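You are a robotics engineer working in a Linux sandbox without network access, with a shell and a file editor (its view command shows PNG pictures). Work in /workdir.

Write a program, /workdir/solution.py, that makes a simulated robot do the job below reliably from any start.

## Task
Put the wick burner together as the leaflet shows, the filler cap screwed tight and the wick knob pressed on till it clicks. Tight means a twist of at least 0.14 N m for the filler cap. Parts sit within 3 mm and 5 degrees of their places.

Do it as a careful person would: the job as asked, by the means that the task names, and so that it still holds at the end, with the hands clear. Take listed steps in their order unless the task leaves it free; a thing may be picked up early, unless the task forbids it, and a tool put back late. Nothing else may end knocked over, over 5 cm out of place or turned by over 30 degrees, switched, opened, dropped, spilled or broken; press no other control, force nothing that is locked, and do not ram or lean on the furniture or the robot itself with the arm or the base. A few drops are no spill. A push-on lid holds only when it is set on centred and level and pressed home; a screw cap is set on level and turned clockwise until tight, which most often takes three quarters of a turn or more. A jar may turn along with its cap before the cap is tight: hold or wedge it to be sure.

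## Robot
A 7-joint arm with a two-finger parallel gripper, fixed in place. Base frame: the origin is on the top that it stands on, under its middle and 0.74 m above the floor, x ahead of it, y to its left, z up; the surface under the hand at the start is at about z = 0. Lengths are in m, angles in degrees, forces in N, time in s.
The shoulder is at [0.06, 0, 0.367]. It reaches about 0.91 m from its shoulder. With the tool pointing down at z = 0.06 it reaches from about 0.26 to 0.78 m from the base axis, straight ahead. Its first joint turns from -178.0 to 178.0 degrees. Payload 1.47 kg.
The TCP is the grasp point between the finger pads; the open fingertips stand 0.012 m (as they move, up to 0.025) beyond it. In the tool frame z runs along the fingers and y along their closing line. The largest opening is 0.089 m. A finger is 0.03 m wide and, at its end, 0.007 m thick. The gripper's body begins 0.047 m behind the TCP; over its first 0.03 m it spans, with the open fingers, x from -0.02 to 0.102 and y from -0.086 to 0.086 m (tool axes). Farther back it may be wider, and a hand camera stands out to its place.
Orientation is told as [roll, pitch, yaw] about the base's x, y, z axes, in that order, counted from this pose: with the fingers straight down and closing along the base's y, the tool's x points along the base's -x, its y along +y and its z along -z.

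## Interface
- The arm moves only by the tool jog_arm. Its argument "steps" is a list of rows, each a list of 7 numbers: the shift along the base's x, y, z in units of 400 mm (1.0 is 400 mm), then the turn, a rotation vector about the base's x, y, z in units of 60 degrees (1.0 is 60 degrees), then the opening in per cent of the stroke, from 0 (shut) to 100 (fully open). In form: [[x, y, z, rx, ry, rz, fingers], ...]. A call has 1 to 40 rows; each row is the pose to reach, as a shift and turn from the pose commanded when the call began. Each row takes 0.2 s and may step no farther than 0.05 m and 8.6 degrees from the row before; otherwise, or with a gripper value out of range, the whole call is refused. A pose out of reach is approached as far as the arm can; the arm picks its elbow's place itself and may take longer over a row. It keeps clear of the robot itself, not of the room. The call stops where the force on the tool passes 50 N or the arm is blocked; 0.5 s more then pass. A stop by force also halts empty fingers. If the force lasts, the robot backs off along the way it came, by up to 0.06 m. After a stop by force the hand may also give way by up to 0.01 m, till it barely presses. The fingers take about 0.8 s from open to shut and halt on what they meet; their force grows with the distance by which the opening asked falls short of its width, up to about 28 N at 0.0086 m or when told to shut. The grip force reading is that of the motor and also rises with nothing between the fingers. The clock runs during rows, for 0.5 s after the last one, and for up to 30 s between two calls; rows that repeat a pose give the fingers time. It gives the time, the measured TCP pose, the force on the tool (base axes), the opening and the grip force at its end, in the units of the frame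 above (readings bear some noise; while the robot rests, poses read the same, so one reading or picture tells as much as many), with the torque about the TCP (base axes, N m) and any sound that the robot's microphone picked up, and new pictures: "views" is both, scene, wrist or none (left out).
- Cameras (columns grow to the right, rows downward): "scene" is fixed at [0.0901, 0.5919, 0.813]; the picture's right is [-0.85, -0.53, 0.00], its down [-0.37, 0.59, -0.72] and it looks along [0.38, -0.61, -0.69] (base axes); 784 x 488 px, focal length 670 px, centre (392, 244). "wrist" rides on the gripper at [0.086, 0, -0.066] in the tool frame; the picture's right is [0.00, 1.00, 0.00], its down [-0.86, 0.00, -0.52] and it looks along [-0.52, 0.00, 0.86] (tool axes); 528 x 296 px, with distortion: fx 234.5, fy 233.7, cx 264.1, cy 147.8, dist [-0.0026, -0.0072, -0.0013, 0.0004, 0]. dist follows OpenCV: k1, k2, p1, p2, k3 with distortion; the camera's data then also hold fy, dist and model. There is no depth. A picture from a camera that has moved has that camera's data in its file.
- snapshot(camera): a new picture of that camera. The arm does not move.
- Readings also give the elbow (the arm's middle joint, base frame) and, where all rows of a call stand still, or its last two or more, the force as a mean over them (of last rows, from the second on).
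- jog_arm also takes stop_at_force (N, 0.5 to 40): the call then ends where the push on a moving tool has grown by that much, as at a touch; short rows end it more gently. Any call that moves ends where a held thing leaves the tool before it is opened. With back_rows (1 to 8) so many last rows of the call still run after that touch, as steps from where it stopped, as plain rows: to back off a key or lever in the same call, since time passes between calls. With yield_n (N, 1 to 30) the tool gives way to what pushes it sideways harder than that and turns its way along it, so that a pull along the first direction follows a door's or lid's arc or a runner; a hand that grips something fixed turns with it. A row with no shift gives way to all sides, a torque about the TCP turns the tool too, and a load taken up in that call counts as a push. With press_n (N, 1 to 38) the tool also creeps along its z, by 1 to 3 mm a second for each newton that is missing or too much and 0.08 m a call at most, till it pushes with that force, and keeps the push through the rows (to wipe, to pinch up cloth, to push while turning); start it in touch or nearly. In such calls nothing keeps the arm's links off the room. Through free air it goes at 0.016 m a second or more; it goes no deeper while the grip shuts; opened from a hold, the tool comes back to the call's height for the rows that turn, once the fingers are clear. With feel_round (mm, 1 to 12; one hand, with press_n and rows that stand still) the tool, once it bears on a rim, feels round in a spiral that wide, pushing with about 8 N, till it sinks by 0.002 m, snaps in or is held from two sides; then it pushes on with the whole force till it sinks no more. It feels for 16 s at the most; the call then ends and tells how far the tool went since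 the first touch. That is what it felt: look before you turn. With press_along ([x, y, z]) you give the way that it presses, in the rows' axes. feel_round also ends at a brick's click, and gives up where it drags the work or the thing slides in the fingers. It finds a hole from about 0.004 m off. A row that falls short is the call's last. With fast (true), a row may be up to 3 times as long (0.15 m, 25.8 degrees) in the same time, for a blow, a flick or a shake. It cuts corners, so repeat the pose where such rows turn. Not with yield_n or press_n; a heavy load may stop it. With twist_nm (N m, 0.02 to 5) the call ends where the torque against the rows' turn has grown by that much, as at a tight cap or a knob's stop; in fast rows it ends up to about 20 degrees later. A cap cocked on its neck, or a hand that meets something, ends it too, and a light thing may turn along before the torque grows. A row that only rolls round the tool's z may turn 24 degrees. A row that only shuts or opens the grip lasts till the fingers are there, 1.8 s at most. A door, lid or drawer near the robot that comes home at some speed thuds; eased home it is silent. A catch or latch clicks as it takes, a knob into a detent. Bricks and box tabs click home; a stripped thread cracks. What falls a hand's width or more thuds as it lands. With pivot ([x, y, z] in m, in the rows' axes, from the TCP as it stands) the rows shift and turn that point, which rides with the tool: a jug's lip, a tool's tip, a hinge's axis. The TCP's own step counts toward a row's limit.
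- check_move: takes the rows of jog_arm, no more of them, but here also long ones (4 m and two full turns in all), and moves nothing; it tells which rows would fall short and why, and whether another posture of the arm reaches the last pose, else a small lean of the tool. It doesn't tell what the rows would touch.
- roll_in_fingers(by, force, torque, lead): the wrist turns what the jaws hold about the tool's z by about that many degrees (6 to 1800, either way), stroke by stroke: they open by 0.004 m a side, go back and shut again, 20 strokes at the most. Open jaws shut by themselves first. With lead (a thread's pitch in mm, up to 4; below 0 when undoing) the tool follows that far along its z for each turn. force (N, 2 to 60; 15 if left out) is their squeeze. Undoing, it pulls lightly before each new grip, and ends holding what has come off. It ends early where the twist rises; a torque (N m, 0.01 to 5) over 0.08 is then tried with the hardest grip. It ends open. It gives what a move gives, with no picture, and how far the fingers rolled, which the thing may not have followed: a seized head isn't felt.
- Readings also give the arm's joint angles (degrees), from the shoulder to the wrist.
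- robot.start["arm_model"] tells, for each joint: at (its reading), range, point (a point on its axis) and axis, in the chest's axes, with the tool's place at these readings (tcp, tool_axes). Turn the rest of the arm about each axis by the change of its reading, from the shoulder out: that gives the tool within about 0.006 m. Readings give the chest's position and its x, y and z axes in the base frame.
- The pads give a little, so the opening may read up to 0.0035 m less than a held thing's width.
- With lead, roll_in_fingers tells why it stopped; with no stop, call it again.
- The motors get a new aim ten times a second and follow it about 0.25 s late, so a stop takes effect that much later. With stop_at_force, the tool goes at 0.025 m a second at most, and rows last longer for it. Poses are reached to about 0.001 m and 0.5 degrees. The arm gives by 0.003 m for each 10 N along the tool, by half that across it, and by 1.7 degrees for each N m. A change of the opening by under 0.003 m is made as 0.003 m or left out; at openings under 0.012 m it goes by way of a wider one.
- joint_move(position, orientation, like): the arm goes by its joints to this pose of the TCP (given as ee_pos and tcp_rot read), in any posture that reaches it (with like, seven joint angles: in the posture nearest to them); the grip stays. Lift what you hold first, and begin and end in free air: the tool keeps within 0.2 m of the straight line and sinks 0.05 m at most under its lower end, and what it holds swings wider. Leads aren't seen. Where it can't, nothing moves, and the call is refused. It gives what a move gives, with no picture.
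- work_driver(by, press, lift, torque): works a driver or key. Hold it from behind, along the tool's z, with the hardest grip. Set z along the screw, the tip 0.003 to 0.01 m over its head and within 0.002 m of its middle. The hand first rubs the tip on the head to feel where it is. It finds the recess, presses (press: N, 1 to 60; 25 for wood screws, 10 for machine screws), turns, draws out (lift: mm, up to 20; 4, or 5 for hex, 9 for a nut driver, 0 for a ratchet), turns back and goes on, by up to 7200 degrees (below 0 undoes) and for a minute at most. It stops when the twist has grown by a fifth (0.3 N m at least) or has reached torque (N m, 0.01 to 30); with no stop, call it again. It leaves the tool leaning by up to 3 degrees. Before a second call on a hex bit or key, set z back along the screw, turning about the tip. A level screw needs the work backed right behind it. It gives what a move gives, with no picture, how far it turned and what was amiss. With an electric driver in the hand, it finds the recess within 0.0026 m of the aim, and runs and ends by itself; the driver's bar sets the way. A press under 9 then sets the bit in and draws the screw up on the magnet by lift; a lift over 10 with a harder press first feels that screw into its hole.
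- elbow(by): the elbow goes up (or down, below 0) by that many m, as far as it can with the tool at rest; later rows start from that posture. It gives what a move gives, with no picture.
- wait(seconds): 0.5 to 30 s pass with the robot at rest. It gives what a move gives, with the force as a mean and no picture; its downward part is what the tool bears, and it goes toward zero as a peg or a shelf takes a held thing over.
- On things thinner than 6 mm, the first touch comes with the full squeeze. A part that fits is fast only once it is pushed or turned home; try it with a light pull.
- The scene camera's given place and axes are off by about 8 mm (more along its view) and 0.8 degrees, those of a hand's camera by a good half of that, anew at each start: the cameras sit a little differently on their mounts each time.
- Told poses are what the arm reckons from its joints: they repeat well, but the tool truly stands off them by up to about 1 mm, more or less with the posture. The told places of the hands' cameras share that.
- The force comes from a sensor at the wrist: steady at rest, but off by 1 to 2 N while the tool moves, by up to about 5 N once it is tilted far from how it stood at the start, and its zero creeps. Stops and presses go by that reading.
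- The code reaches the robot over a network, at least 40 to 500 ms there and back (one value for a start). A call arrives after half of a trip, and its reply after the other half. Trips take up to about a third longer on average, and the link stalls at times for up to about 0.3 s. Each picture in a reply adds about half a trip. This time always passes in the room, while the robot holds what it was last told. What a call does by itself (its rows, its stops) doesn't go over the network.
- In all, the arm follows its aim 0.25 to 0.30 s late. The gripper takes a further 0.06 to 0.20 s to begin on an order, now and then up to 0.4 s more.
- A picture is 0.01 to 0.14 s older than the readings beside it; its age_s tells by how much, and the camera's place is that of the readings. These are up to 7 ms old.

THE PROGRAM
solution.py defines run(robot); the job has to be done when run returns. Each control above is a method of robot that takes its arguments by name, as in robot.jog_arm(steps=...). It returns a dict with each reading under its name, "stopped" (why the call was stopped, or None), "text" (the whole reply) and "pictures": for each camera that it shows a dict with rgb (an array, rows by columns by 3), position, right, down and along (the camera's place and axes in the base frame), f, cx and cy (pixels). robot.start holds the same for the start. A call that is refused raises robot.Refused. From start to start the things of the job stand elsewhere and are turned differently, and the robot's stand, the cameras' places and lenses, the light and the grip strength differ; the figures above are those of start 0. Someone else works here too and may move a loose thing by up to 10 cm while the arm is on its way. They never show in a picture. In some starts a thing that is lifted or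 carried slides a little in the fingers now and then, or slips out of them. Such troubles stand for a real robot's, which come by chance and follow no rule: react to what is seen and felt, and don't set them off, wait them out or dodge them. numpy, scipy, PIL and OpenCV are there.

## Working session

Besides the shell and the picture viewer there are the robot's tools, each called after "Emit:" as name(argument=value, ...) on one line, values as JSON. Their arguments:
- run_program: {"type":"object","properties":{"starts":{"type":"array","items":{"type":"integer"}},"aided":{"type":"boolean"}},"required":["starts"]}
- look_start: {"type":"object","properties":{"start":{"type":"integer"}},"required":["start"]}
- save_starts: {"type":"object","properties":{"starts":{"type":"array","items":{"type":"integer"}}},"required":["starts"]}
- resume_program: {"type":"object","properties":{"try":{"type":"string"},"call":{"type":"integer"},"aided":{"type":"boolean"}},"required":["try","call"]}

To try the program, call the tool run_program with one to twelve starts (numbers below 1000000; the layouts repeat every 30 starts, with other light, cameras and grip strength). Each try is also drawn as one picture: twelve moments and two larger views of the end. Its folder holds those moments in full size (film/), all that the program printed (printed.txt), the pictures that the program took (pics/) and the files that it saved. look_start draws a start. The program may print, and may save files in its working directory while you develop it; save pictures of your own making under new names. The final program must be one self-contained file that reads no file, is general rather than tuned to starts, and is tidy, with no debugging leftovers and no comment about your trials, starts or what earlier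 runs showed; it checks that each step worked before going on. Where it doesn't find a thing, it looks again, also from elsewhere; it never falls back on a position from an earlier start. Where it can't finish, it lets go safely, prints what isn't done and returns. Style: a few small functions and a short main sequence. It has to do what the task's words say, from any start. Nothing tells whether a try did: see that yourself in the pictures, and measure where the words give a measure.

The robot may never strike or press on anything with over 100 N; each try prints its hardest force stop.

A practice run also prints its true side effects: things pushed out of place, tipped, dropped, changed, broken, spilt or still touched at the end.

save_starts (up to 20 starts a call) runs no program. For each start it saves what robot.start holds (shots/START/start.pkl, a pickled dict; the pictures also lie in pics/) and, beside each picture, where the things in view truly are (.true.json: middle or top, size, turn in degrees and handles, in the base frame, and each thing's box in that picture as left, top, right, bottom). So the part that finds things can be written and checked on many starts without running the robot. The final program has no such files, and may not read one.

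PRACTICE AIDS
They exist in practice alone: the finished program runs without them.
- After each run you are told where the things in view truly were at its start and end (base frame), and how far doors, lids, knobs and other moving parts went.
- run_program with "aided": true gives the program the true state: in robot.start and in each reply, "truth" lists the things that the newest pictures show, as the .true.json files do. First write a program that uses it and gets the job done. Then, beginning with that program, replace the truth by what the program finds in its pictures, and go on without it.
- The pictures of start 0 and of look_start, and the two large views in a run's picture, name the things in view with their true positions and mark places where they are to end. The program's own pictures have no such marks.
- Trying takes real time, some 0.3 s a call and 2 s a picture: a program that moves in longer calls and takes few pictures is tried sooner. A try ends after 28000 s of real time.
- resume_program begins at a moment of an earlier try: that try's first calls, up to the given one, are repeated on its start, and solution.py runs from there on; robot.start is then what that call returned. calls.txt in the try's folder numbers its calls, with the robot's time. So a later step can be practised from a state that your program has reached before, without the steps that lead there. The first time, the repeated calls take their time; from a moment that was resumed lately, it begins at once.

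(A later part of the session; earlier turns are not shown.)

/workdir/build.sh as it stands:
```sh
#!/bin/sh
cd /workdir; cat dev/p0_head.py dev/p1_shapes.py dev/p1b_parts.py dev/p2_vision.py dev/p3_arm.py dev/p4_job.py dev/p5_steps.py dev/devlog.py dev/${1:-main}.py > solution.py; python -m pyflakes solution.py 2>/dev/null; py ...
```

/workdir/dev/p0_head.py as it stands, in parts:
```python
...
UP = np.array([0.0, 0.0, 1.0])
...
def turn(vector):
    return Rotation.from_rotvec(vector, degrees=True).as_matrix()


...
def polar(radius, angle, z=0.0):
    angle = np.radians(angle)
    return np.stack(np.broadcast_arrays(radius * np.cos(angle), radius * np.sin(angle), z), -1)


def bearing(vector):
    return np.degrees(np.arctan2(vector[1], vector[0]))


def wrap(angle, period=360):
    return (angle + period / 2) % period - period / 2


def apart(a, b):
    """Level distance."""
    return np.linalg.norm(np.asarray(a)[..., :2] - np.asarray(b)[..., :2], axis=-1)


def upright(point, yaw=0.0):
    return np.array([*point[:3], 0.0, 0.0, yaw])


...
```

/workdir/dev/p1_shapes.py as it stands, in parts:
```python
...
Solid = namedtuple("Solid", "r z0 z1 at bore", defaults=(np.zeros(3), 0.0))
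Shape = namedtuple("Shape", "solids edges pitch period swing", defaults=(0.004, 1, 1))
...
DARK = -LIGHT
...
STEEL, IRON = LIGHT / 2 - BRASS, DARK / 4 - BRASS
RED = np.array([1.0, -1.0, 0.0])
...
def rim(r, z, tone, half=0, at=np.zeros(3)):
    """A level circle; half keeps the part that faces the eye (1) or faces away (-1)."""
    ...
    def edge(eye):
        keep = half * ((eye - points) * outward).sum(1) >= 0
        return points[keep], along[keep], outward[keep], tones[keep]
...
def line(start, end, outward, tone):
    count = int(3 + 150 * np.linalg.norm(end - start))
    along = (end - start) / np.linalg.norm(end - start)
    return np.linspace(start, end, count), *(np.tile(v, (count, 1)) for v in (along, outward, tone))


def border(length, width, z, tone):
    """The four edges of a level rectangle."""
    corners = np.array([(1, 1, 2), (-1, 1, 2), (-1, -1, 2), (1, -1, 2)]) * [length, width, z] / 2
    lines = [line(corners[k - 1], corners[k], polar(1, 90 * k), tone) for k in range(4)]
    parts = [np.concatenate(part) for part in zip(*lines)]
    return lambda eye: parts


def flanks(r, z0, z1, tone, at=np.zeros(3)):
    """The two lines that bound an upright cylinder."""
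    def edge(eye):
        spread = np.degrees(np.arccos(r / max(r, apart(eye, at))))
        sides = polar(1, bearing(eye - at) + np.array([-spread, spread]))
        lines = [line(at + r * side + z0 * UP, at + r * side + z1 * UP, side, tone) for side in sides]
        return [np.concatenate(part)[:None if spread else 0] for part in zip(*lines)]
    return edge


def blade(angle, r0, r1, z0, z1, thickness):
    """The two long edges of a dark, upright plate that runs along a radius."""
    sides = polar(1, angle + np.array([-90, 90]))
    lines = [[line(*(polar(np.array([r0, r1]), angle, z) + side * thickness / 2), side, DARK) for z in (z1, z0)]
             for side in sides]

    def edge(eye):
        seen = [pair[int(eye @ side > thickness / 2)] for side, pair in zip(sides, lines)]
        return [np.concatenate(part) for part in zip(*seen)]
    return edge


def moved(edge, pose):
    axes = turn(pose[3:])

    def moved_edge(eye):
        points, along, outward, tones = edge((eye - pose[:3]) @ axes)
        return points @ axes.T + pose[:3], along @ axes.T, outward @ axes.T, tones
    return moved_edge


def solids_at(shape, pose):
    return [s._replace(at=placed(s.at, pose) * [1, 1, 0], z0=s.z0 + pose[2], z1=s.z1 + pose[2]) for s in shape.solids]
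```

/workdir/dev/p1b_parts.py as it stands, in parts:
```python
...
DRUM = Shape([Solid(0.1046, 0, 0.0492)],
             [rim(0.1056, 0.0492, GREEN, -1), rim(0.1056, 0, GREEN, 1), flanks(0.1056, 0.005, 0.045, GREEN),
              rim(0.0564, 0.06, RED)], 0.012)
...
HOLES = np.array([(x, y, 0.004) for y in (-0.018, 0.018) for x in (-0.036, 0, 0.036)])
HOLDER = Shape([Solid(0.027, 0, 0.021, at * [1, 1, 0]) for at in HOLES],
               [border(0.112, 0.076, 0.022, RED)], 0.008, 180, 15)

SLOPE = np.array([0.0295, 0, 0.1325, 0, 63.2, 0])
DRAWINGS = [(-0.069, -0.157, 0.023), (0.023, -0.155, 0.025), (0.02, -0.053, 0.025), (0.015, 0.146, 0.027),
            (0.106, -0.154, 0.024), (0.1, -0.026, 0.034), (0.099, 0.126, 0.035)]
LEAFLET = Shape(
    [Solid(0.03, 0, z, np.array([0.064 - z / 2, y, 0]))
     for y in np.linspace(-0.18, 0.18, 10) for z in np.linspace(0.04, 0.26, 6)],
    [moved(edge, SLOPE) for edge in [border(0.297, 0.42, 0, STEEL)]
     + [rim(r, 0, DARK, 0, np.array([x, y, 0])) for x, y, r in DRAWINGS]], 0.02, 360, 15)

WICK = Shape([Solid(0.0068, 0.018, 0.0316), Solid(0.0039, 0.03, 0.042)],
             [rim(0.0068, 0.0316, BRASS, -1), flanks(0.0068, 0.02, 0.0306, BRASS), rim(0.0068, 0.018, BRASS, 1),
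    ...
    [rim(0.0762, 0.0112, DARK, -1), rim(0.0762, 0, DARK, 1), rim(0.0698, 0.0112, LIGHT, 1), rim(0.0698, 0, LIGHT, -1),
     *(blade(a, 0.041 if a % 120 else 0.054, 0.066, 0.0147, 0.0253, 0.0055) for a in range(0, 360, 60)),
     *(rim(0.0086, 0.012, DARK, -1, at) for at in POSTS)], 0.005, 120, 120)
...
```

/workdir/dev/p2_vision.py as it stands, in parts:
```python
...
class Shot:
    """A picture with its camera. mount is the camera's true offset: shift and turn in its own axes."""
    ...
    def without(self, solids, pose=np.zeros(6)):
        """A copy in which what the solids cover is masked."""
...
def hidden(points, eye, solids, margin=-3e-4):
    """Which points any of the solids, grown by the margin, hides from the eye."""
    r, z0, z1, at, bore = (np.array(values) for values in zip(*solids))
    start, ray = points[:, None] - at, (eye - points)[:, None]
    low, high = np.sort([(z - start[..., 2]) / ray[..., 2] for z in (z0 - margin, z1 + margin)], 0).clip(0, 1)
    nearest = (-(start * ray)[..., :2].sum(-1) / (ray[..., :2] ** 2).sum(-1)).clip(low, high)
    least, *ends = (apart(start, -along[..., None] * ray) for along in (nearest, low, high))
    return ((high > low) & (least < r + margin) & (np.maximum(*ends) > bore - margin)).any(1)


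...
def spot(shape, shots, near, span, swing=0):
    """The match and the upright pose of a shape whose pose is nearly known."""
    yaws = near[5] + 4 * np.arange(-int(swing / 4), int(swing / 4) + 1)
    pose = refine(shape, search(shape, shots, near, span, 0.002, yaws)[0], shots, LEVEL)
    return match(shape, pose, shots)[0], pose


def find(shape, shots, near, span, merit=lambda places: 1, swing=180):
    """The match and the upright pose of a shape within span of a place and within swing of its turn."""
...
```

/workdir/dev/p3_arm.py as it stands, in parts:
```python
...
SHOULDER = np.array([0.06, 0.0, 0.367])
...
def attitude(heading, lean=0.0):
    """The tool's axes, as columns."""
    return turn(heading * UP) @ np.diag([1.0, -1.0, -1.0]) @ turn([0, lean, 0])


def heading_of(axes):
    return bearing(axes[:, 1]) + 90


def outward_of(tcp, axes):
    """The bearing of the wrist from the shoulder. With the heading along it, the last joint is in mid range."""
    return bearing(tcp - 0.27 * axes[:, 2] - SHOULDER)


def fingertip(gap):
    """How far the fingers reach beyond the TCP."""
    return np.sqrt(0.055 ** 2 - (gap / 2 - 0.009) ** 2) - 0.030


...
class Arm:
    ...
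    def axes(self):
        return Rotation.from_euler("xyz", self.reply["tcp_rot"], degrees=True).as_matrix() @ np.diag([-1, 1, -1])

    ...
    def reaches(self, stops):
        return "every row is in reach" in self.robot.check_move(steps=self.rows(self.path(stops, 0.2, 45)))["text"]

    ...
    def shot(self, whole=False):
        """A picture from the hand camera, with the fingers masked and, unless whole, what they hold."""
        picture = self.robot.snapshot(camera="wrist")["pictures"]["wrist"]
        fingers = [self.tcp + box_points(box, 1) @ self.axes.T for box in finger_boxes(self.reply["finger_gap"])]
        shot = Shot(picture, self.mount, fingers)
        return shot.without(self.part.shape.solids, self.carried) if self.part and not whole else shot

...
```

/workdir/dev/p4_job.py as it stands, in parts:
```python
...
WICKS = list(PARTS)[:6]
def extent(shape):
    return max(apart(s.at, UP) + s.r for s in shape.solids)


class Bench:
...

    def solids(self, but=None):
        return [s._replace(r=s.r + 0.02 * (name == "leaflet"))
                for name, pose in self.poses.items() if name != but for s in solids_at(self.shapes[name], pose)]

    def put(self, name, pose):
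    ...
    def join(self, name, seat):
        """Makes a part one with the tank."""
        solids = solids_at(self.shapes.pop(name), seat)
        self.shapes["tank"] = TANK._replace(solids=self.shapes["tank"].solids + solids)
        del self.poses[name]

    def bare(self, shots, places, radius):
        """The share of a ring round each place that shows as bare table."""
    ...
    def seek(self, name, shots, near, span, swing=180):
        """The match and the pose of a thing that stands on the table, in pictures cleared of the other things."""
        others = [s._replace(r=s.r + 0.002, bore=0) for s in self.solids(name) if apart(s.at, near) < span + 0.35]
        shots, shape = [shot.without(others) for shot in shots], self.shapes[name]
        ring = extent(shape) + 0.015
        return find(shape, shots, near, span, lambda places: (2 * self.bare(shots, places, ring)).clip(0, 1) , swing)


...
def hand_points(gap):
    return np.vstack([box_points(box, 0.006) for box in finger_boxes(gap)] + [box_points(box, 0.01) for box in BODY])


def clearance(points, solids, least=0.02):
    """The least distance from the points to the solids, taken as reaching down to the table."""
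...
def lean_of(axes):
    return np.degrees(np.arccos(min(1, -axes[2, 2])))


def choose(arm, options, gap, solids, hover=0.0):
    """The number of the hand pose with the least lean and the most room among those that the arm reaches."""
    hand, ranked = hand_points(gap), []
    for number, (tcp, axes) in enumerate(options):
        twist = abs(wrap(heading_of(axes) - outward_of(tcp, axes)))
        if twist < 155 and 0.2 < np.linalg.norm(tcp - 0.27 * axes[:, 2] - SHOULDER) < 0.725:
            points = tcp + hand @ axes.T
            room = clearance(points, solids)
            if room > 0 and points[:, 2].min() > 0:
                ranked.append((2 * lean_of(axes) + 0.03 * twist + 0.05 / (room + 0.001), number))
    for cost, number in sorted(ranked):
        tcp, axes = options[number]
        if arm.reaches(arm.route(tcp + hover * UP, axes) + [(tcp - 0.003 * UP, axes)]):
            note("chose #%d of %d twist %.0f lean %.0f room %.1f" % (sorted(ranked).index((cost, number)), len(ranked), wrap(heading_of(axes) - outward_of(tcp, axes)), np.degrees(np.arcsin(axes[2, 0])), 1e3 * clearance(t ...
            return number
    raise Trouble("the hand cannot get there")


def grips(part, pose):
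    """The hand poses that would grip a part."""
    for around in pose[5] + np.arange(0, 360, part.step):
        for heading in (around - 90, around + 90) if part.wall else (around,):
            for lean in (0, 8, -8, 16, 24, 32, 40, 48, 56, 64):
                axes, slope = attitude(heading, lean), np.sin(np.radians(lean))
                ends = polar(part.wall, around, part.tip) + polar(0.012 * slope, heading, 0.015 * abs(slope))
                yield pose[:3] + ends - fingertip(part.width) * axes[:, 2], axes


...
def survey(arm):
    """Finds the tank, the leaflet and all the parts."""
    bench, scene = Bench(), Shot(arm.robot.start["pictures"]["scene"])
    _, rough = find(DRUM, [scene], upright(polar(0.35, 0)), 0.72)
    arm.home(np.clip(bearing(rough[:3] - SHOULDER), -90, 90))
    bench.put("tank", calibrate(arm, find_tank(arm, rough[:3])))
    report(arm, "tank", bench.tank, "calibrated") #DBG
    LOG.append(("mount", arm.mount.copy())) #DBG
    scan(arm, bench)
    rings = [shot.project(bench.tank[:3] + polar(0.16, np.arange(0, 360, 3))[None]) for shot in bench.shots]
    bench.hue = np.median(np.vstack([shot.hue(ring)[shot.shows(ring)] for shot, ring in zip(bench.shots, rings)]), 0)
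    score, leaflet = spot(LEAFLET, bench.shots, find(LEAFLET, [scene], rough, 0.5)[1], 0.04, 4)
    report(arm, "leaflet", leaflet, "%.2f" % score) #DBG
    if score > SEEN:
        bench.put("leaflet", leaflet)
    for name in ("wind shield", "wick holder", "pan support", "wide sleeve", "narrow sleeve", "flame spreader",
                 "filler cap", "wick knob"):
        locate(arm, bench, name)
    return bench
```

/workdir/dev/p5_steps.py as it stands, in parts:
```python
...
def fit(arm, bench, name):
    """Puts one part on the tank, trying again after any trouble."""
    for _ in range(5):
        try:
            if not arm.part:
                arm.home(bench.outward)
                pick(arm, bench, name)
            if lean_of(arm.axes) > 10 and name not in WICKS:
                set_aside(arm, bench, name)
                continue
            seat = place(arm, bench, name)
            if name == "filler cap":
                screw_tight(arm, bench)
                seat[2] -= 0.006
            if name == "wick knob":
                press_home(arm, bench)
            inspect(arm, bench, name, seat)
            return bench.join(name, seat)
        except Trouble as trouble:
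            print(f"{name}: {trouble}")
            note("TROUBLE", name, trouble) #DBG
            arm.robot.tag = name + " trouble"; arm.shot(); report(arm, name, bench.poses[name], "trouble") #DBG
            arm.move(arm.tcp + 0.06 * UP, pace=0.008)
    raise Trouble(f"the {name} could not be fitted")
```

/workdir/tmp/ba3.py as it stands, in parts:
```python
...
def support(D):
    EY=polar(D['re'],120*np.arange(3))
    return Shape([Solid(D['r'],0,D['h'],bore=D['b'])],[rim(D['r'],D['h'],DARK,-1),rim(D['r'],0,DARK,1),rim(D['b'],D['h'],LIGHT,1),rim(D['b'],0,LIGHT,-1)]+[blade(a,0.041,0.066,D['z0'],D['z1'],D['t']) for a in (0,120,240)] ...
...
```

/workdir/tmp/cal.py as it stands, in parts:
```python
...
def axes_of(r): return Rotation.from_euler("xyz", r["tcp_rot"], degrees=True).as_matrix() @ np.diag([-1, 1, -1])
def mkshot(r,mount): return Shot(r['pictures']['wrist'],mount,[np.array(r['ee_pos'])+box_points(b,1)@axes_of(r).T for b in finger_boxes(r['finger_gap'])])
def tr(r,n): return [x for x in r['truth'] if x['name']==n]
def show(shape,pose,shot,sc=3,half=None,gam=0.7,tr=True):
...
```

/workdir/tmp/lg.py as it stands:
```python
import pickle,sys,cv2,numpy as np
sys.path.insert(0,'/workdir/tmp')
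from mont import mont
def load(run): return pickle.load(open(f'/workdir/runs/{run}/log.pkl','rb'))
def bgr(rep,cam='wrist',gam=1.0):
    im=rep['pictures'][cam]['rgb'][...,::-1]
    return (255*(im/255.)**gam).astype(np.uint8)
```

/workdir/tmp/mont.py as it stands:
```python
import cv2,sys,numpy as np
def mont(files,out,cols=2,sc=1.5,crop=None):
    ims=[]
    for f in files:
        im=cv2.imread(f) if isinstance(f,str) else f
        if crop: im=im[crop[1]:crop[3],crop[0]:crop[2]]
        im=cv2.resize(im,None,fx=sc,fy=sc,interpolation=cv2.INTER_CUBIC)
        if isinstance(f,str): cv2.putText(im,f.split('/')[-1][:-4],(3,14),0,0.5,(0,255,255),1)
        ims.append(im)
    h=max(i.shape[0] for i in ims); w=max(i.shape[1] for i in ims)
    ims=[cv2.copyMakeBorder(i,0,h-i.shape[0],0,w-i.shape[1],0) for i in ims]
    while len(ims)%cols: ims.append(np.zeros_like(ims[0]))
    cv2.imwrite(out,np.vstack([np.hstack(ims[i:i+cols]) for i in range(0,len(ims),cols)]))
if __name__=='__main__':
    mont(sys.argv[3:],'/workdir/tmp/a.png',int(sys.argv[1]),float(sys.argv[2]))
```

```bash
cd /workdir && cat > tmp/k1.py <<'EOF'
__name__='x'; exec(open('/workdir/tmp/cal.py').read())
import re
def posture(tcp, axes):
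    out = polar(1, outward_of(tcp, axes))
    offset = np.cross(axes[:, 2], np.cross(UP, out))
    wrist = tcp - 0.247 * axes[:, 2] - 0.076 * offset / np.linalg.norm(offset) - SHOULDER
    span = np.linalg.norm(wrist)
    cosines = [wrist[2] / span, (span ** 2 - 0.0347) / (0.5954 * span), (span ** 2 - 0.212) / 0.2091]
    slope, rise, bend = np.degrees(np.arccos(np.clip(cosines, -1, 1)))
    shoulder, elbow = slope - rise - 10.2, bend + 23
    forearm = turn((shoulder + elbow) * np.cross(UP, out)) @ UP
    return shoulder, elbow, np.degrees(np.arccos(forearm @ axes[:, 2]))
n=0
for l in open('/workdir/runs/019_start31/moves.txt'):
    v=[eval(x) for x in re.findall(r'\[[-0-9., ]+\]',l)]
    r={'ee_pos':v[0],'tcp_rot':v[1]}; J=v[4]; n+=1
    if n%7==0 or J[3]>172 and n%2: print(np.round(posture(np.array(v[0]),axes_of(r)),1),J, v[0], round(lean:=np.degrees(np.arccos(-axes_of(r)[2,2]))))
for r in np.arange(.14,.32,.02):
    print(round(r,2),[np.round(posture(np.array([.06+r,0,z]),attitude(0,l))).tolist() for z in (.045,.125) for l in (0,16,-16)])
EOF
python tmp/k1.py
```

```text
[-29.4 159.6  23.1] [-12.3, -29.6, 9.4, 159.4, 7.6, 23.3, -2.8] [0.4519, -0.0294, 0.3004] 27
[-19.7 138.6  41.4] [19.5, -22.5, -29.0, 138.0, -16.4, 42.9, 12.0] [0.4944, -0.0889, 0.3569] 20
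[26.6 86.4 66.8] [43.6, 33.6, -43.7, 85.4, 24.2, 70.4, -21.9] [0.6497, 0.115, 0.2963] 0
[ -9.1 167.2  22.1] [1.1, -9.2, 12.0, 167.1, 5.1, 22.2, -1.9] [0.335, 0.0575, 0.1288] 0
[  5.  133.   41.9] [-15.0, 5.2, 7.0, 132.9, -1.6, 42.0, 4.5] [0.4968, -0.0627, 0.2048] 1
[ -6.7 118.9  67.7] [-14.1, -6.7, 5.9, 118.7, 0.3, 67.9, 3.0] [0.4967, -0.0621, 0.36] 0
[-16.6 174.3  22.3] [3.1, -16.8, 12.9, 174.1, 10.1, 22.7, -3.8] [0.2986, 0.0545, 0.1285] 0
[ 11.5 173.1   4.8] [15.7, 11.8, -8.0, 172.5, -18.3, -4.7, 29.5] [0.2913, 0.0532, 0.0495] 0
[ -0.  174.8   5.1] [-3.6, 0.1, 17.2, 174.7, 1.6, 5.1, 15.4] [0.2916, 0.0547, 0.0793] 0
[ 17.7 137.2  25.2] [-19.4, 18.0, 6.7, 137.0, -5.2, 25.4, 2.9] [0.4803, -0.0917, 0.1055] 0
[ -7.1 181.6   5.4] [3.7, -6.7, 19.8, 180.9, 21.7, 5.7, -19.9] [0.2556, 0.0518, 0.0838] 0
[ 10.1 179.    9.3] [4.2, 10.9, 17.6, 178.3, 21.3, -9.4, -20.6] [0.2556, 0.0515, 0.0488] 0
[-28.8 182.9  25.6] [36.3, -31.4, -37.5, 181.0, -38.6, 30.4, 16.3] [0.2553, 0.0514, 0.1285] 0
[ 15.3 132.6  32.1] [38.4, 26.1, -53.1, 130.8, 34.0, 38.0, -8.4] [0.4953, -0.121, 0.1397] 1
[-10.7 123.   67.7] [-10.9, -10.6, -0.6, 122.8, -0.1, 67.8, 0.2] [0.4716, -0.0837, 0.3598] 0
[-11.5 169.5  21.6] [-8.2, -11.7, 15.1, 169.3, 7.8, 21.8, 9.3] [0.3305, 0.0218, 0.1297] 0
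[ 20.6 125.5  33.9] [-18.7, 20.7, 4.2, 125.4, -2.7, 34.0, -41.6] [0.5288, -0.1208, 0.135] 0
[ -2.1 175.2   7. ] [-7.0, -1.9, 12.9, 175.0, 4.4, 7.0, 6.4] [0.2955, 0.0188, 0.084] 0
[ 11.4 173.5   5.1] [8.9, 11.9, -11.2, 172.5, -24.1, -4.9, 26.9] [0.2946, 0.0183, 0.0494] 0
[ 11.4 173.5   5.1] [8.9, 11.9, -11.2, 172.5, -24.1, -4.9, 26.9] [0.2946, 0.0183, 0.0494] 0
[-19.1 176.1  23.1] [-13.1, -20.1, 24.9, 175.4, 20.7, 24.4, -3.2] [0.2943, 0.0198, 0.1294] 0
[ 22.8 123.3  33.7] [-25.7, 23.7, 14.9, 123.0, -10.9, 34.3, -2.1] [0.546, -0.0933, 0.1291] 0
[-27.7 148.3  59.5] [2.3, -28.0, 8.6, 148.2, 4.7, 59.8, -11.0] [0.3737, 0.0644, 0.2966] 0
[-27.1 181.8  25.3] [-8.8, -27.9, 23.7, 181.0, 23.9, 27.0, -9.3] [0.2654, 0.0171, 0.1284] 0
[-25.8 181.9  24. ] [-8.8, -26.5, 23.8, 181.0, 24.0, 25.5, -9.4] [0.2653, 0.0173, 0.1254] 0
[-26.6 147.5  59.2] [1.4, -26.9, 9.4, 147.4, 4.9, 59.4, -10.7] [0.3785, 0.0654, 0.2963] 0
[-23.9 182.   21.7] [-8.7, -24.5, 24.0, 181.2, 24.9, 23.2, -12.4] [0.265, 0.0175, 0.1205] 0
[-44.8 179.4  45.2] [-9.2, -46.3, 21.0, 178.8, 20.5, 47.2, -11.2] [0.2656, 0.0172, 0.1803] 0
[-26.7 147.6  58.8] [1.5, -27.0, 9.2, 147.5, 5.1, 59.0, -11.4] [0.38, 0.0649, 0.2968] 0
[-27.  181.7  25.4] [-4.4, -27.2, 16.2, 181.2, 16.4, 26.2, -4.8] [0.2658, 0.0171, 0.1287] 0
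[-22.  181.9  20.3] [-8.9, -22.6, 24.2, 181.0, 24.7, 21.7, -6.5] [0.2649, 0.0178, 0.1166] 0
[-22.  181.9  20.3] [-8.9, -22.6, 24.2, 181.0, 24.7, 21.7, -6.5] [0.2648, 0.0178, 0.1166] 0
[-26.6 147.5  59. ] [1.2, -26.9, 9.6, 147.3, 5.1, 59.3, -11.5] [0.3797, 0.0651, 0.2965] 0
[-23.6 181.8  21.9] [-8.4, -24.1, 23.1, 181.0, 23.7, 23.3, -11.1] [0.2653, 0.0175, 0.1205] 0
[-44.5 179.6  44.9] [-9.5, -46.0, 21.5, 178.9, 21.0, 47.0, -11.2] [0.2644, 0.0171, 0.1784] 0
[-26.4 147.2  59. ] [2.5, -26.6, 8.4, 147.1, 4.0, 59.2, -10.6] [0.3812, 0.0644, 0.2973] 0
[-26.6 181.5  25.4] [-5.2, -27.0, 17.3, 181.0, 18.1, 26.3, -6.1] [0.2656, 0.0177, 0.1281] 0
[-23.5 181.8  21.9] [-9.0, -24.1, 23.6, 181.0, 24.8, 23.4, -7.7] [0.265, 0.017, 0.1201] 0
0.14 [[14.0, 188.0, 22.0], [57.0, 187.0, 80.0], [7.0, 178.0, 11.0], [-68.0, 197.0, 51.0], [-13.0, 203.0, 26.0], [-29.0, 181.0, 44.0]]
0.16 [[12.0, 185.0, 18.0], [48.0, 187.0, 71.0], [8.0, 175.0, 13.0], [-47.0, 192.0, 36.0], [-47.0, 203.0, 8.0], [-23.0, 177.0, 42.0]]
0.18 [[12.0, 182.0, 14.0], [40.0, 185.0, 62.0], [10.0, 171.0, 15.0], [-36.0, 187.0, 28.0], [-67.0, 203.0, 28.0], [-18.0, 173.0, 41.0]]
0.2 [[12.0, 179.0, 11.0], [34.0, 184.0, 54.0], [11.0, 167.0, 17.0], [-28.0, 183.0, 25.0], [-40.0, 197.0, 7.0], [-13.0, 169.0, 40.0]]
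0.22 [[12.0, 176.0, 8.0], [30.0, 182.0, 48.0], [13.0, 164.0, 19.0], [-22.0, 179.0, 22.0], [-27.0, 192.0, 1.0], [-9.0, 165.0, 40.0]]
0.24 [[13.0, 172.0, 5.0], [27.0, 179.0, 42.0], [15.0, 160.0, 21.0], [-17.0, 175.0, 21.0], [-19.0, 188.0, 4.0], [-6.0, 161.0, 40.0]]
0.26 [[14.0, 169.0, 3.0], [26.0, 176.0, 38.0], [17.0, 156.0, 23.0], [-12.0, 171.0, 21.0], [-14.0, 184.0, 6.0], [-2.0, 158.0, 41.0]]
0.28 [[16.0, 165.0, 1.0], [25.0, 173.0, 34.0], [18.0, 152.0, 25.0], [-8.0, 168.0, 21.0], [-10.0, 180.0, 6.0], [1.0, 154.0, 41.0]]
0.3 [[17.0, 161.0, 2.0], [24.0, 170.0, 30.0], [20.0, 148.0, 27.0], [-5.0, 164.0, 21.0], [-6.0, 176.0, 6.0], [4.0, 150.0, 42.0]]
```

```bash
cd /workdir && cat tmp/lg.py && cat > tmp/h1.py <<'EOF'
__name__='x'; exec(open('/workdir/tmp/cal.py').read())
L=load('019_start31'); mount=[r for t,r in L if t=='mount'][0]
ims=[]
for t,r in L:
    if t=='wick holder above' and len(ims)<4:
        s=mkshot(r,mount); T=tr(r,'wick holder')[0]
        p=upright([*T['centre'][:2],0],T['yaw'])
        print(T, r['est'][0])
        ims.append(show(HOLDER,p,s,4,60,tr=False))
cv2.imwrite('/workdir/tmp/a.png',np.hstack(ims))
EOF
python tmp/h1.py | cut -c1-400; grep -n -i leaflet runs/019_start31/notes.txt
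```

```text
import pickle,sys,cv2,numpy as np
sys.path.insert(0,'/workdir/tmp')
from mont import mont
def load(run): return pickle.load(open(f'/workdir/runs/{run}/log.pkl','rb'))
def bgr(rep,cam='wrist',gam=1.0):
    im=rep['pictures'][cam]['rgb'][...,::-1]
    return (255*(im/255.)**gam).astype(np.uint8)
{'name': 'wick holder', 'centre': [0.293, 0.036, 0.011], 'size': [0.112, 0.076, 0.022], 'yaw': -176.0, 'tilt': 0, 'foot_top_z': [0.0, 0.022]} ('wick holder', 'above 0.40', array([   0.2968,    0.0364,    0.    ,   -0.    ,   -0.    , -175.5832]), {})
{'name': 'wick holder', 'centre': [0.293, 0.036, 0.011], 'size': [0.112, 0.076, 0.022], 'yaw': -176.0, 'tilt': 0, 'foot_top_z': [0.0, 0.022]} ('wick holder', 'above 0.39', array([   0.3005,    0.0368,    0.    ,   -0.    ,   -0.    , -175.6364]), {})
{'name': 'wick holder', 'centre': [0.293, 0.036, 0.011], 'size': [0.112, 0.076, 0.022], 'yaw': -176.0, 'tilt': 0, 'foot_top_z': [0.0, 0.022]} ('wick holder', 'above 0.38', array([   0.3011,    0.0369,    0.    ,   -0.    ,   -0.    , -175.5029]), {})
{'name': 'wick holder', 'centre': [0.293, 0.036, 0.011], 'size': [0.112, 0.076, 0.022], 'yaw': -175.0, 'tilt': 0, 'foot_top_z': [0.0, 0.022]} ('wick holder', 'above 0.39', array([   0.3009,    0.0378,    0.    ,   -0.    ,   -0.    , -175.0979]), {})
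8:#27 t50 leaflet 0.23 [ 0.73  -0.546  0.   ] true-est [-265.8  127.7    0. ] tilt 0 yaw 179.0 [  0.   0. -32.] (old)
```

View /workdir/tmp/a.png

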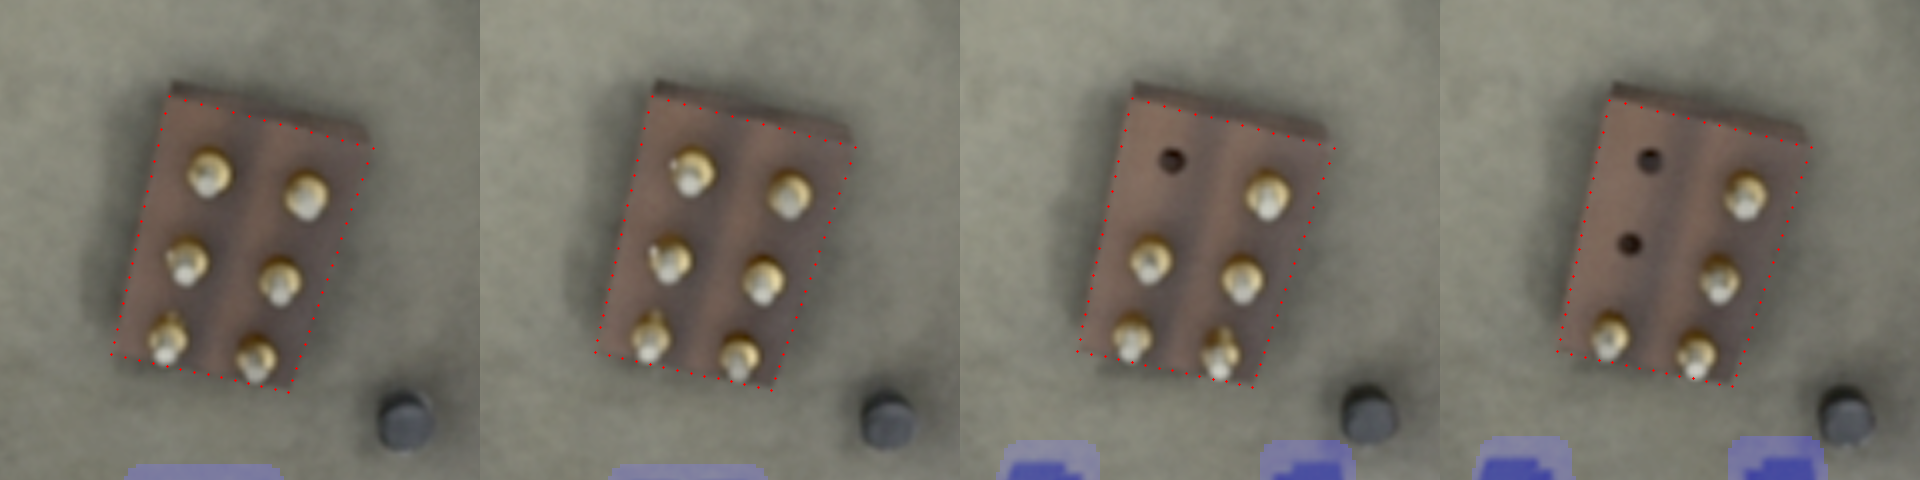

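```bash
cd /workdir && python - <<'EOF'
import re
p='dev/p1_shapes.py'; s=open(p).read()
a=s.index('def border('); b=s.index('def flanks(')
s=s[:a]+'''def face(start, end, height, tone):
    """An upright face on the right of a line. Its lower edge shows if the eye sees the face, else its upper edge."""
    outward = polar(1, bearing(end - start) - 90)
    lower, upper = (line(start + z * UP, end + z * UP, outward, tone) for z in (0, height))
    return lambda eye: lower if (eye - start) @ outward > 0 else upper


def block(length, width, height, tone):
    corners = np.array([(1, 1, 0), (-1, 1, 0), (-1, -1, 0), (1, -1, 0)]) * [length, width, 0] / 2
    return [face(corners[k - 1], corners[k], height, tone) for k in range(4)]


'''+s[b:]
a=s.index('def blade('); b=s.index('def moved(')
s=s[:a]+'''def blade(angle, r0, r1):
    """The two faces of an arm of the pan support."""
    ends, beside = polar(np.array([r0, r1]), angle, 0.0147), polar(0.00275, angle - 90)
    return [face(*(ends + beside), 0.0106, DARK), face(*(ends[::-1] - beside), 0.0106, DARK)]


'''+s[b:]
open(p,'w').write(s)
p='dev/p1b_parts.py'; s=open(p).read()
s=s.replace('''for at in HOLES],
               [border(0.112, 0.076, 0.022, RED)], 0.008''','''for at in HOLES],
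               block(0.112, 0.076, 0.022, RED), 0.008''')
s=s.replace("[border(0.297, 0.42, 0, STEEL)]","block(0.297, 0.42, 0, STEEL)")
s=s.replace("*(blade(a, 0.041 if a % 120 else 0.054, 0.066, 0.0147, 0.0253, 0.0055) for a in range(0, 360, 60)),","*(edge for angle in range(0, 360, 60) for edge in blade(angle, 0.041 if angle % 120 else 0.054, 0.066)),")
open(p,'w').write(s)
p='dev/p3_arm.py'; s=open(p).read()
s=s.replace('''def fingertip(gap):''','''def posture(tcp, axes):
    """The bends of the shoulder, the elbow and the wrist at a hand pose, with the elbow on top."""
    side = polar(1, outward_of(tcp, axes) + 90)
    offset = np.cross(axes[:, 2], side)
    wrist = tcp - 0.247 * axes[:, 2] - 0.076 * offset / np.linalg.norm(offset) - SHOULDER
    span = np.linalg.norm(wrist)
    cosines = [wrist[2] / span, (span ** 2 - 0.0347) / (0.5954 * span), (span ** 2 - 0.212) / 0.2091]
    slope, rise, bend = np.degrees(np.arccos(np.clip(cosines, -1, 1)))
    shoulder, elbow = slope - rise - 10.2, bend + 23
    return shoulder, elbow, np.degrees(np.arccos(turn((shoulder + elbow) * side) @ UP @ axes[:, 2]))


def fingertip(gap):''')
open(p,'w').write(s)
EOF
cat tmp/c3.py; cat > tmp/h2.py <<'EOF'
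__name__='x'; exec(open('/workdir/tmp/cal.py').read())
L=load('019_start31'); mount=[r for t,r in L if t=='mount'][0]
for t,r in L:
    if t=='wick holder above':
        s=mkshot(r,mount); T=tr(r,'wick holder')[0]
        print(T['centre'],T['yaw'],find(HOLDER,[s],upright([.3,.03,0],10),0.12))
st=L[0][1]; sc=Shot(st['pictures']['scene']); T=tr(st,'leaflet')[0]; print(T)
_,rough=find(DRUM,[sc],upright(polar(.35,0)),.72); print(rough,tr(st,'stove tank')[0]['centre'])
print(find(LEAFLET,[sc],rough,.5))
print(find(LEAFLET,[sc.without(DRUM.solids,rough)],rough,.5))
p=upright([*T['centre'][:2],0],T['yaw'])
for y in (0,90,180,270): print(y,spot(LEAFLET,[sc],p+[0,0,0,0,0,y],.03,4))
p=spot(LEAFLET,[sc],p+[0,0,0,0,0,90],.03,4)[1]
cv2.imwrite('/workdir/tmp/a.png',show(LEAFLET,p,sc,2,tr=False))
EOF
python tmp/h2.py
```

```text
__name__='x'; exec(open('/workdir/tmp/cal.py').read())
import time,pickle,json,glob,sys
FACE=LEAFLET._replace(solids=[])
for st in range(int(sys.argv[1]),30,2):
    s=pickle.load(open(f'/workdir/shots/{st}/start.pkl','rb')); T={t['name']:t for f in glob.glob(f'/workdir/shots/{st}/pics/*.true.json') for t in json.load(open(f))['things']}
    sh=Shot(s['pictures']['scene']); t0=time.time()
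    s0,tank=find(DRUM,[sh],upright([0.35,0,0]),0.72); err=tank[:2]-T['stove tank']['centre'][:2]
    sh=sh.without([(DRUM,tank)])
    sc,p=find(FACE,[sh],tank,0.5); dt=time.time()-t0
    o,_=find(FACE,[sh],tank,0.5,lambda q:apart(q,p)>0.2)
    t=T.get('leaflet')
    print(st,'%.2f'%s0,'%.2f/%.2f'%(sc,o),(p[:2]-err-t['centre'][:2]).round(3) if t else '',round(wrap(p[5]-(t or T['stove tank'])['yaw']+90)),round(apart(p,tank),2),round(dt,1),flush=True)
[0.293, 0.036, 0.011] -176.0 (np.float64(0.43158104179254364), array([0.2937, 0.0363, 0.    , 0.    , 0.    , 4.5586]))
[0.293, 0.036, 0.011] -176.0 (np.float64(0.4308437074005784), array([0.2937, 0.0362, 0.    , 0.    , 0.    , 4.4369]))
[0.293, 0.036, 0.011] -176.0 (np.float64(0.42613451127801394), array([   0.2929,    0.0363,    0.    ,   -0.    ,   -0.    , -175.565 ]))
[0.293, 0.036, 0.011] -175.0 (np.float64(0.4305988473034662), array([   0.2933,    0.0372,    0.    ,   -0.    ,   -0.    , -175.2051]))
[0.293, 0.036, 0.011] -175.0 (np.float64(0.44217919769513836), array([0.2945, 0.0368, 0.    , 0.    , 0.    , 4.4179]))
[0.293, 0.037, 0.011] -175.0 (np.float64(0.4449367885975991), array([   0.2944,    0.0372,    0.    ,   -0.    ,   -0.    , -175.4158]))
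[0.293, 0.037, 0.011] -175.0 (np.float64(0.4435342500663164), array([   0.2937,    0.038 ,    0.    ,   -0.    ,   -0.    , -175.2191]))
[0.293, 0.037, 0.011] -175.0 (np.float64(0.45545350509826654), array([   0.2944,    0.0382,    0.    ,   -0.    ,   -0.    , -175.4186]))
[0.293, 0.037, 0.011] -175.0 (np.float64(0.4486499633127876), array([0.2942, 0.038 , 0.    , 0.    , 0.    , 4.8002]))
[0.293, 0.037, 0.011] -175.0 (np.float64(0.44234960181822536), array([0.2947, 0.038 , 0.    , 0.    , 0.    , 4.7784]))
[0.293, 0.037, 0.011] -175.0 (np.float64(0.44518585991723414), array([0.2944, 0.0382, 0.    , 0.    , 0.    , 4.7468]))Traceback (most recent call last):
  File "/workdir/tmp/h2.py", line 7, in <module>
    st=L[0][1]; sc=Shot(st['pictures']['scene']); T=tr(st,'leaflet')[0]; print(T)
                                                    ~~~~~~~~~~~~~~~~^^^
IndexError: list index out of range
```

```bash
cd /workdir && cat > tmp/h2.py <<'EOF'
__name__='x'; exec(open('/workdir/tmp/cal.py').read())
L=load('019_start31'); mount=[r for t,r in L if t=='mount'][0]
st=L[0][1]; sc=Shot(st['pictures']['scene']); print([t['name'] for t in st['truth']])
_,rough=find(DRUM,[sc],upright(polar(.35,0)),.72); print(rough,tr(st,'stove tank')[0]['centre'])
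print(find(LEAFLET,[sc],rough,.5))
print(find(LEAFLET,[sc.without(DRUM.solids,rough)],rough,.5))
print(find(LEAFLET._replace(solids=LEAFLET.solids[:1]),[sc.without(DRUM.solids,rough)],rough,.5))
p=upright([.464,-.418,0],179)
for y in (0,90,180,270): print(y,spot(LEAFLET,[sc],p+[0,0,0,0,0,y],.03,4))
p=spot(LEAFLET,[sc],p+[0,0,0,0,0,-90],.03,4)[1]
cv2.imwrite('/workdir/tmp/a.png',show(LEAFLET,p,sc,2,tr=False))
EOF
python tmp/h2.py
```

```text
['stove tank', 'stove wick', 'stove wick', 'stove wick', 'stove wick', 'stove wick', 'stove wick', 'narrow burner sleeve', 'flame spreader', 'wide burner sleeve', 'wind shield', 'pan support', 'filler cap', 'wick knob', 'wick holder']
[ 0.5262 -0.1036  0.      0.      0.     -0.0561] [0.513, -0.093, 0.086]
(np.float64(0.607422573322748), array([  0.7549,  -0.4885,   0.    ,   0.    ,   0.    , -33.3688]))
(np.float64(0.607422573322748), array([  0.7549,  -0.4885,   0.    ,   0.    ,   0.    , -33.3688]))
(np.float64(0.24862324887151013), array([ 0.4789, -0.435 ,  0.    ,  0.    ,  0.    , 89.1223]))
0 (np.float64(0.08490184752084469), array([  0.4925,  -0.4281,   0.    ,   0.    ,   0.    , 178.7436]))
90 (np.float64(0.16944714636745653), array([  0.4684,  -0.4396,   0.    ,  -0.    ,  -0.    , -91.2162]))
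180 (np.float64(0.10229361156451952), array([ 0.4803, -0.3992,  0.    ,  0.    ,  0.    , -5.8832]))
270 (np.float64(0.25833876522683813), array([ 0.4776, -0.4354,  0.    ,  0.    ,  0.    , 88.5821]))
```

View /workdir/tmp/a.png

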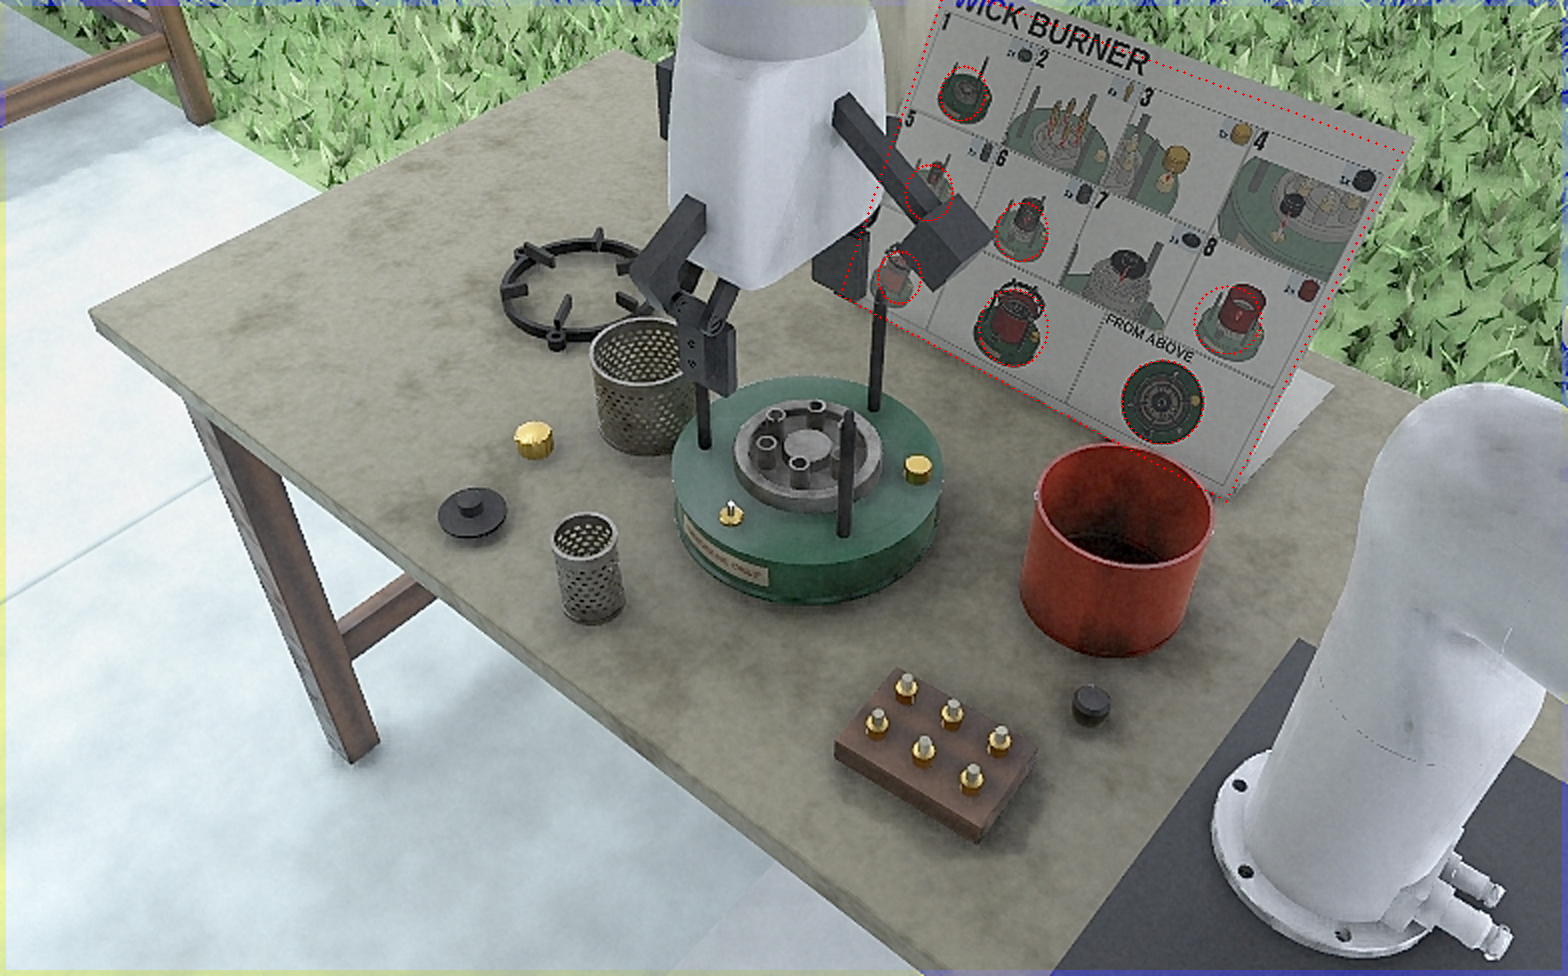

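```bash
cd /workdir && python - <<'EOF'
p='dev/p1b_parts.py'; s=open(p).read()
a=s.index('LEAFLET = Shape('); b=s.index('WICK = Shape(')
s=s[:a]+'''SHEET = Shape([], [moved(edge, SLOPE) for edge in block(0.297, 0.42, 0, STEEL)
                   + [rim(r, 0, DARK, 0, np.array([x, y, 0])) for x, y, r in DRAWINGS]], 0.02, 360, 15)
LEAFLET = Shape([Solid(0.03, 0, z, np.array([0.064 - z / 2, y, 0]))
                 for y in np.linspace(-0.18, 0.18, 10) for z in np.linspace(0.04, 0.26, 6)], [])

'''+s[b:]
open(p,'w').write(s)
p='dev/p2_vision.py'; s=open(p).read()
s=s.replace('''    r, z0, z1, at, bore = (np.array(values) for values in zip(*solids))
''','''    if not solids:
        return np.zeros(len(points), bool)
    r, z0, z1, at, bore = (np.array(values) for values in zip(*solids))
''')
open(p,'w').write(s)
EOF
cat > tmp/h2.py <<'EOF'
__name__='x'; exec(open('/workdir/tmp/cal.py').read())
import time,glob,json
runs=['019_start31']+['018_start%d'%k for k in (33,36,37,39,42,43,48,52,54,57,58)]
for run in runs[int(sys.argv[1])::2]:
    L=load(run); mount=[r for t,r in L if t=='mount'][0]
    st=L[0][1]; sc=Shot(st['pictures']['scene'])
    T=[x for t,r in L if isinstance(r,dict) for x in r.get('truth') or [] if x['name']=='leaflet']
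    rs=[r for t,r in L if t in('scan','survey')]
    shots=[mkshot(r,mount) for r in rs]
    _,rough=find(DRUM,[sc],upright(polar(.35,0)),.72)
    tank=[x for r in rs for x in r['truth'] if x['name']=='stove tank'][0]; tank=upright([*tank['centre'][:2],0],tank['yaw']-90)
    out=[]
    for use in ([sc.without(DRUM.solids,rough)],[s.without(DRUM.solids,tank) for s in shots],[sc.without(DRUM.solids,rough)]+[s.without(DRUM.solids,tank) for s in shots]):
        t0=time.time(); s,p=find(SHEET,use,tank,.5); dt=time.time()-t0
        o,_=find(SHEET,use,tank,.5,lambda q:apart(q,p)>0.2)
        s2,p2=spot(SHEET,shots,p,.03,4)
        out.append('%.2f/%.2f %s %d | %.2f %s %.0fs'%(s,o,((p[:2]-T[0]['centre'][:2])*1e3).round(),wrap(p[5]-T[0]['yaw']+90),s2,((p2[:2]-T[0]['centre'][:2])*1e3).round(),dt) if T else '%.2f/%.2f %s'%(s,o,p[[0,1,5]]))
    print(run,len(shots),'   '.join(out),flush=True)
EOF
(python tmp/h2.py 0 & python tmp/h2.py 1; wait)
```

```text
018_start33 5 0.44/0.16 [ 16. -27.] 0 | 0.47 [-5. -1.] 3s   0.47/0.15 [-5. -1.] 0 | 0.47 [-5. -1.] 14s   0.28/0.14 [-5. -1.] 0 | 0.47 [-5. -1.] 18s
019_start31 5 0.26/0.16 [ 13. -18.] 0 | 0.54 [ 1. -2.] 3s   0.54/0.24 [ 1. -2.] 0 | 0.54 [ 1. -2.] 14s   0.40/0.13 [ 2. -2.] 0 | 0.54 [ 1. -2.] 17s
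018_start37 5 0.37/0.20 [18. -6.] 0 | 0.51 [-0. -1.] 3s   0.51/0.14 [-0. -1.] 0 | 0.51 [-0. -1.] 13s   0.41/0.16 [-0. -1.] 0 | 0.51 [-0. -1.] 17s
018_start36 5 0.30/0.18 [-23. -12.] -1 | 0.54 [-2. -0.] 3s   0.56/0.19 [-2.  0.] 0 | 0.55 [-2.  0.] 13s   0.39/0.17 [-2.  0.] 0 | 0.55 [-2.  0.] 17s
018_start39 5 0.40/0.18 [30. -3.] 1 | 0.51 [-2.  2.] 3s   0.51/0.16 [-3.  2.] 0 | 0.52 [-3.  2.] 14s   0.37/0.17 [-3.  2.] 0 | 0.52 [-3.  2.] 17s
018_start42 5 0.33/0.17 [3. 9.] 0 | 0.45 [-0. -4.] 3s   0.45/0.17 [-0. -4.] 0 | 0.45 [-0. -4.] 15s   0.36/0.15 [-1. -4.] 0 | 0.44 [ 0. -4.] 17s
018_start43 5 0.42/0.15 [13. 12.] 0 | 0.52 [ 1. -3.] 3s   0.49/0.26 [ 2. -1.] 0 | 0.52 [ 1. -3.] 14s   0.38/0.17 [1. 0.] 0 | 0.49 [ 2. -1.] 17s
018_start48 5 0.36/0.15 [-15.  12.] 1 | 0.47 [-0.  1.] 3s   0.47/0.15 [1. 1.] 0 | 0.47 [0. 1.] 14s   0.34/0.16 [1. 1.] 0 | 0.47 [0. 1.] 17s
018_start52 5 0.36/0.14 [-17. -17.] -1 | 0.52 [ 1. -2.] 3s   0.52/0.21 [ 1. -2.] 0 | 0.52 [ 1. -2.] 14s   0.38/0.16 [ 1. -2.] 0 | 0.52 [ 1. -2.] 17s
018_start54 5 0.35/0.17 [ 2. -9.] 0 | 0.55 [-1.  0.] 3s   0.55/0.39 [-1.  1.] 0 | 0.54 [-1.  0.] 13s   0.44/0.33 [-1.  0.] 0 | 0.54 [-1.  0.] 16s
018_start58 5 0.42/0.22 [ -8. -21.] 0 | 0.56 [ 0. -2.] 3s   0.56/0.15 [ 1. -2.] 0 | 0.56 [ 0. -2.] 12s   0.45/0.15 [ 1. -2.] 0 | 0.56 [ 0. -2.] 15s
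018_start57 5 0.38/0.21 [-2. -9.] 1 | 0.48 [-1. -2.] 3s   0.48/0.17 [-1. -1.] 1 | 0.48 [-2. -2.] 13s   0.41/0.16 [-1. -2.] 0 | 0.48 [-2. -2.] 16s
```

```bash
cd /workdir && python - <<'EOF'
p='dev/p4_job.py'; s=open(p).read()
s=s.replace('''    def solids(self, but=None):
        return [s._replace(r=s.r + 0.02 * (name == "leaflet"))
                for name, pose in self.poses.items() if name != but for s in solids_at(self.shapes[name], pose)]
''','''    def solids(self, *but):
        return [s for name, pose in self.poses.items() if name not in but for s in solids_at(self.shapes[name], pose)]
''')
s=s.replace('''        others = [s._replace(r=s.r + 0.002, bore=0) for s in self.solids(name) if apart(s.at, near) < span + 0.35]
        shots, shape = [shot.without(others) for shot in shots], self.shapes[name]
        ring = extent(shape) + 0.015
        return find(shape, shots, near, span, lambda places: (2 * self.bare(shots, places, ring)).clip(0, 1) , swing)
''','''        def merit(places):
            return (2 * self.bare(shots, places, extent(self.shapes[name]) + 0.015)).clip(0, 1)

        others = [s._replace(r=s.r + 0.002, bore=0) for s in self.solids(name, *WICKS)
                  if apart(s.at, near) < span + 0.35]
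        shots = [shot.without(others) for shot in shots]
        return find(self.shapes[name], shots, near, span, merit, swing)
''')
a=s.index('def choose('); b=s.index('    for cost, number in sorted(ranked):')
s=s[:a]+'''def strain(tcp, axes, hover):
    """How awkward it is to come down to a hand pose. The arm sways where its shoulder and wrist are both straight."""
    twist = abs(wrap(heading_of(axes) - outward_of(tcp, axes)))
    shoulder, elbow, wrist = np.transpose([posture(tcp + rise * UP, axes) for rise in np.linspace(0, hover, 4)])
    if twist > 155 or elbow.min() < 30 or elbow.max() > 173:
        return np.inf
    return 2 * lean_of(axes) + 0.03 * twist + 2 * max(0, 25 - np.hypot(shoulder, wrist).min())


def choose(arm, options, gap, solids, hover=0.0):
    """The number of the hand pose with the least strain and the most room among those that the arm reaches."""
    hand, ranked = hand_points(gap), []
    for number, (tcp, axes) in enumerate(options):
        cost, points = strain(tcp, axes, hover), tcp + hand @ axes.T
        room = clearance(points, solids) if cost < np.inf and points[:, 2].min() > 0 else 0
        if room > 0:
            ranked.append((cost + 0.05 / (room + 0.001), number))
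'''+s[b:]
s=s.replace('''room %.1f" % (sorted(ranked)''','''room %.1f posture %s" % (sorted(ranked)''').replace('''solids))) #DBG
            return number''','''solids), np.round(posture(tcp, axes)))) #DBG
            return number''')
s=s.replace("(0, 8, -8, 16, 24,","(0, 8, -8, 16, -16, 24,")
s=s.replace('''score, leaflet = spot(LEAFLET, bench.shots, find(LEAFLET, [scene], rough, 0.5)[1], 0.04, 4)''','''score, leaflet = find(SHEET, [shot.without(bench.solids()) for shot in bench.shots], bench.tank, 0.5)''')
open(p,'w').write(s)
p='dev/p1b_parts.py'; s=open(p).read()
s=s.replace("LEAFLET = Shape([Solid(0.03,","LEAFLET = Shape([Solid(0.04,")
open(p,'w').write(s)
p='dev/p5_steps.py'; s=open(p).read()
s=s.replace("lean_of(arm.axes) > 10","lean_of(arm.axes) > 17")
open(p,'w').write(s)
EOF
./build.sh
```

```text
(no output)
```

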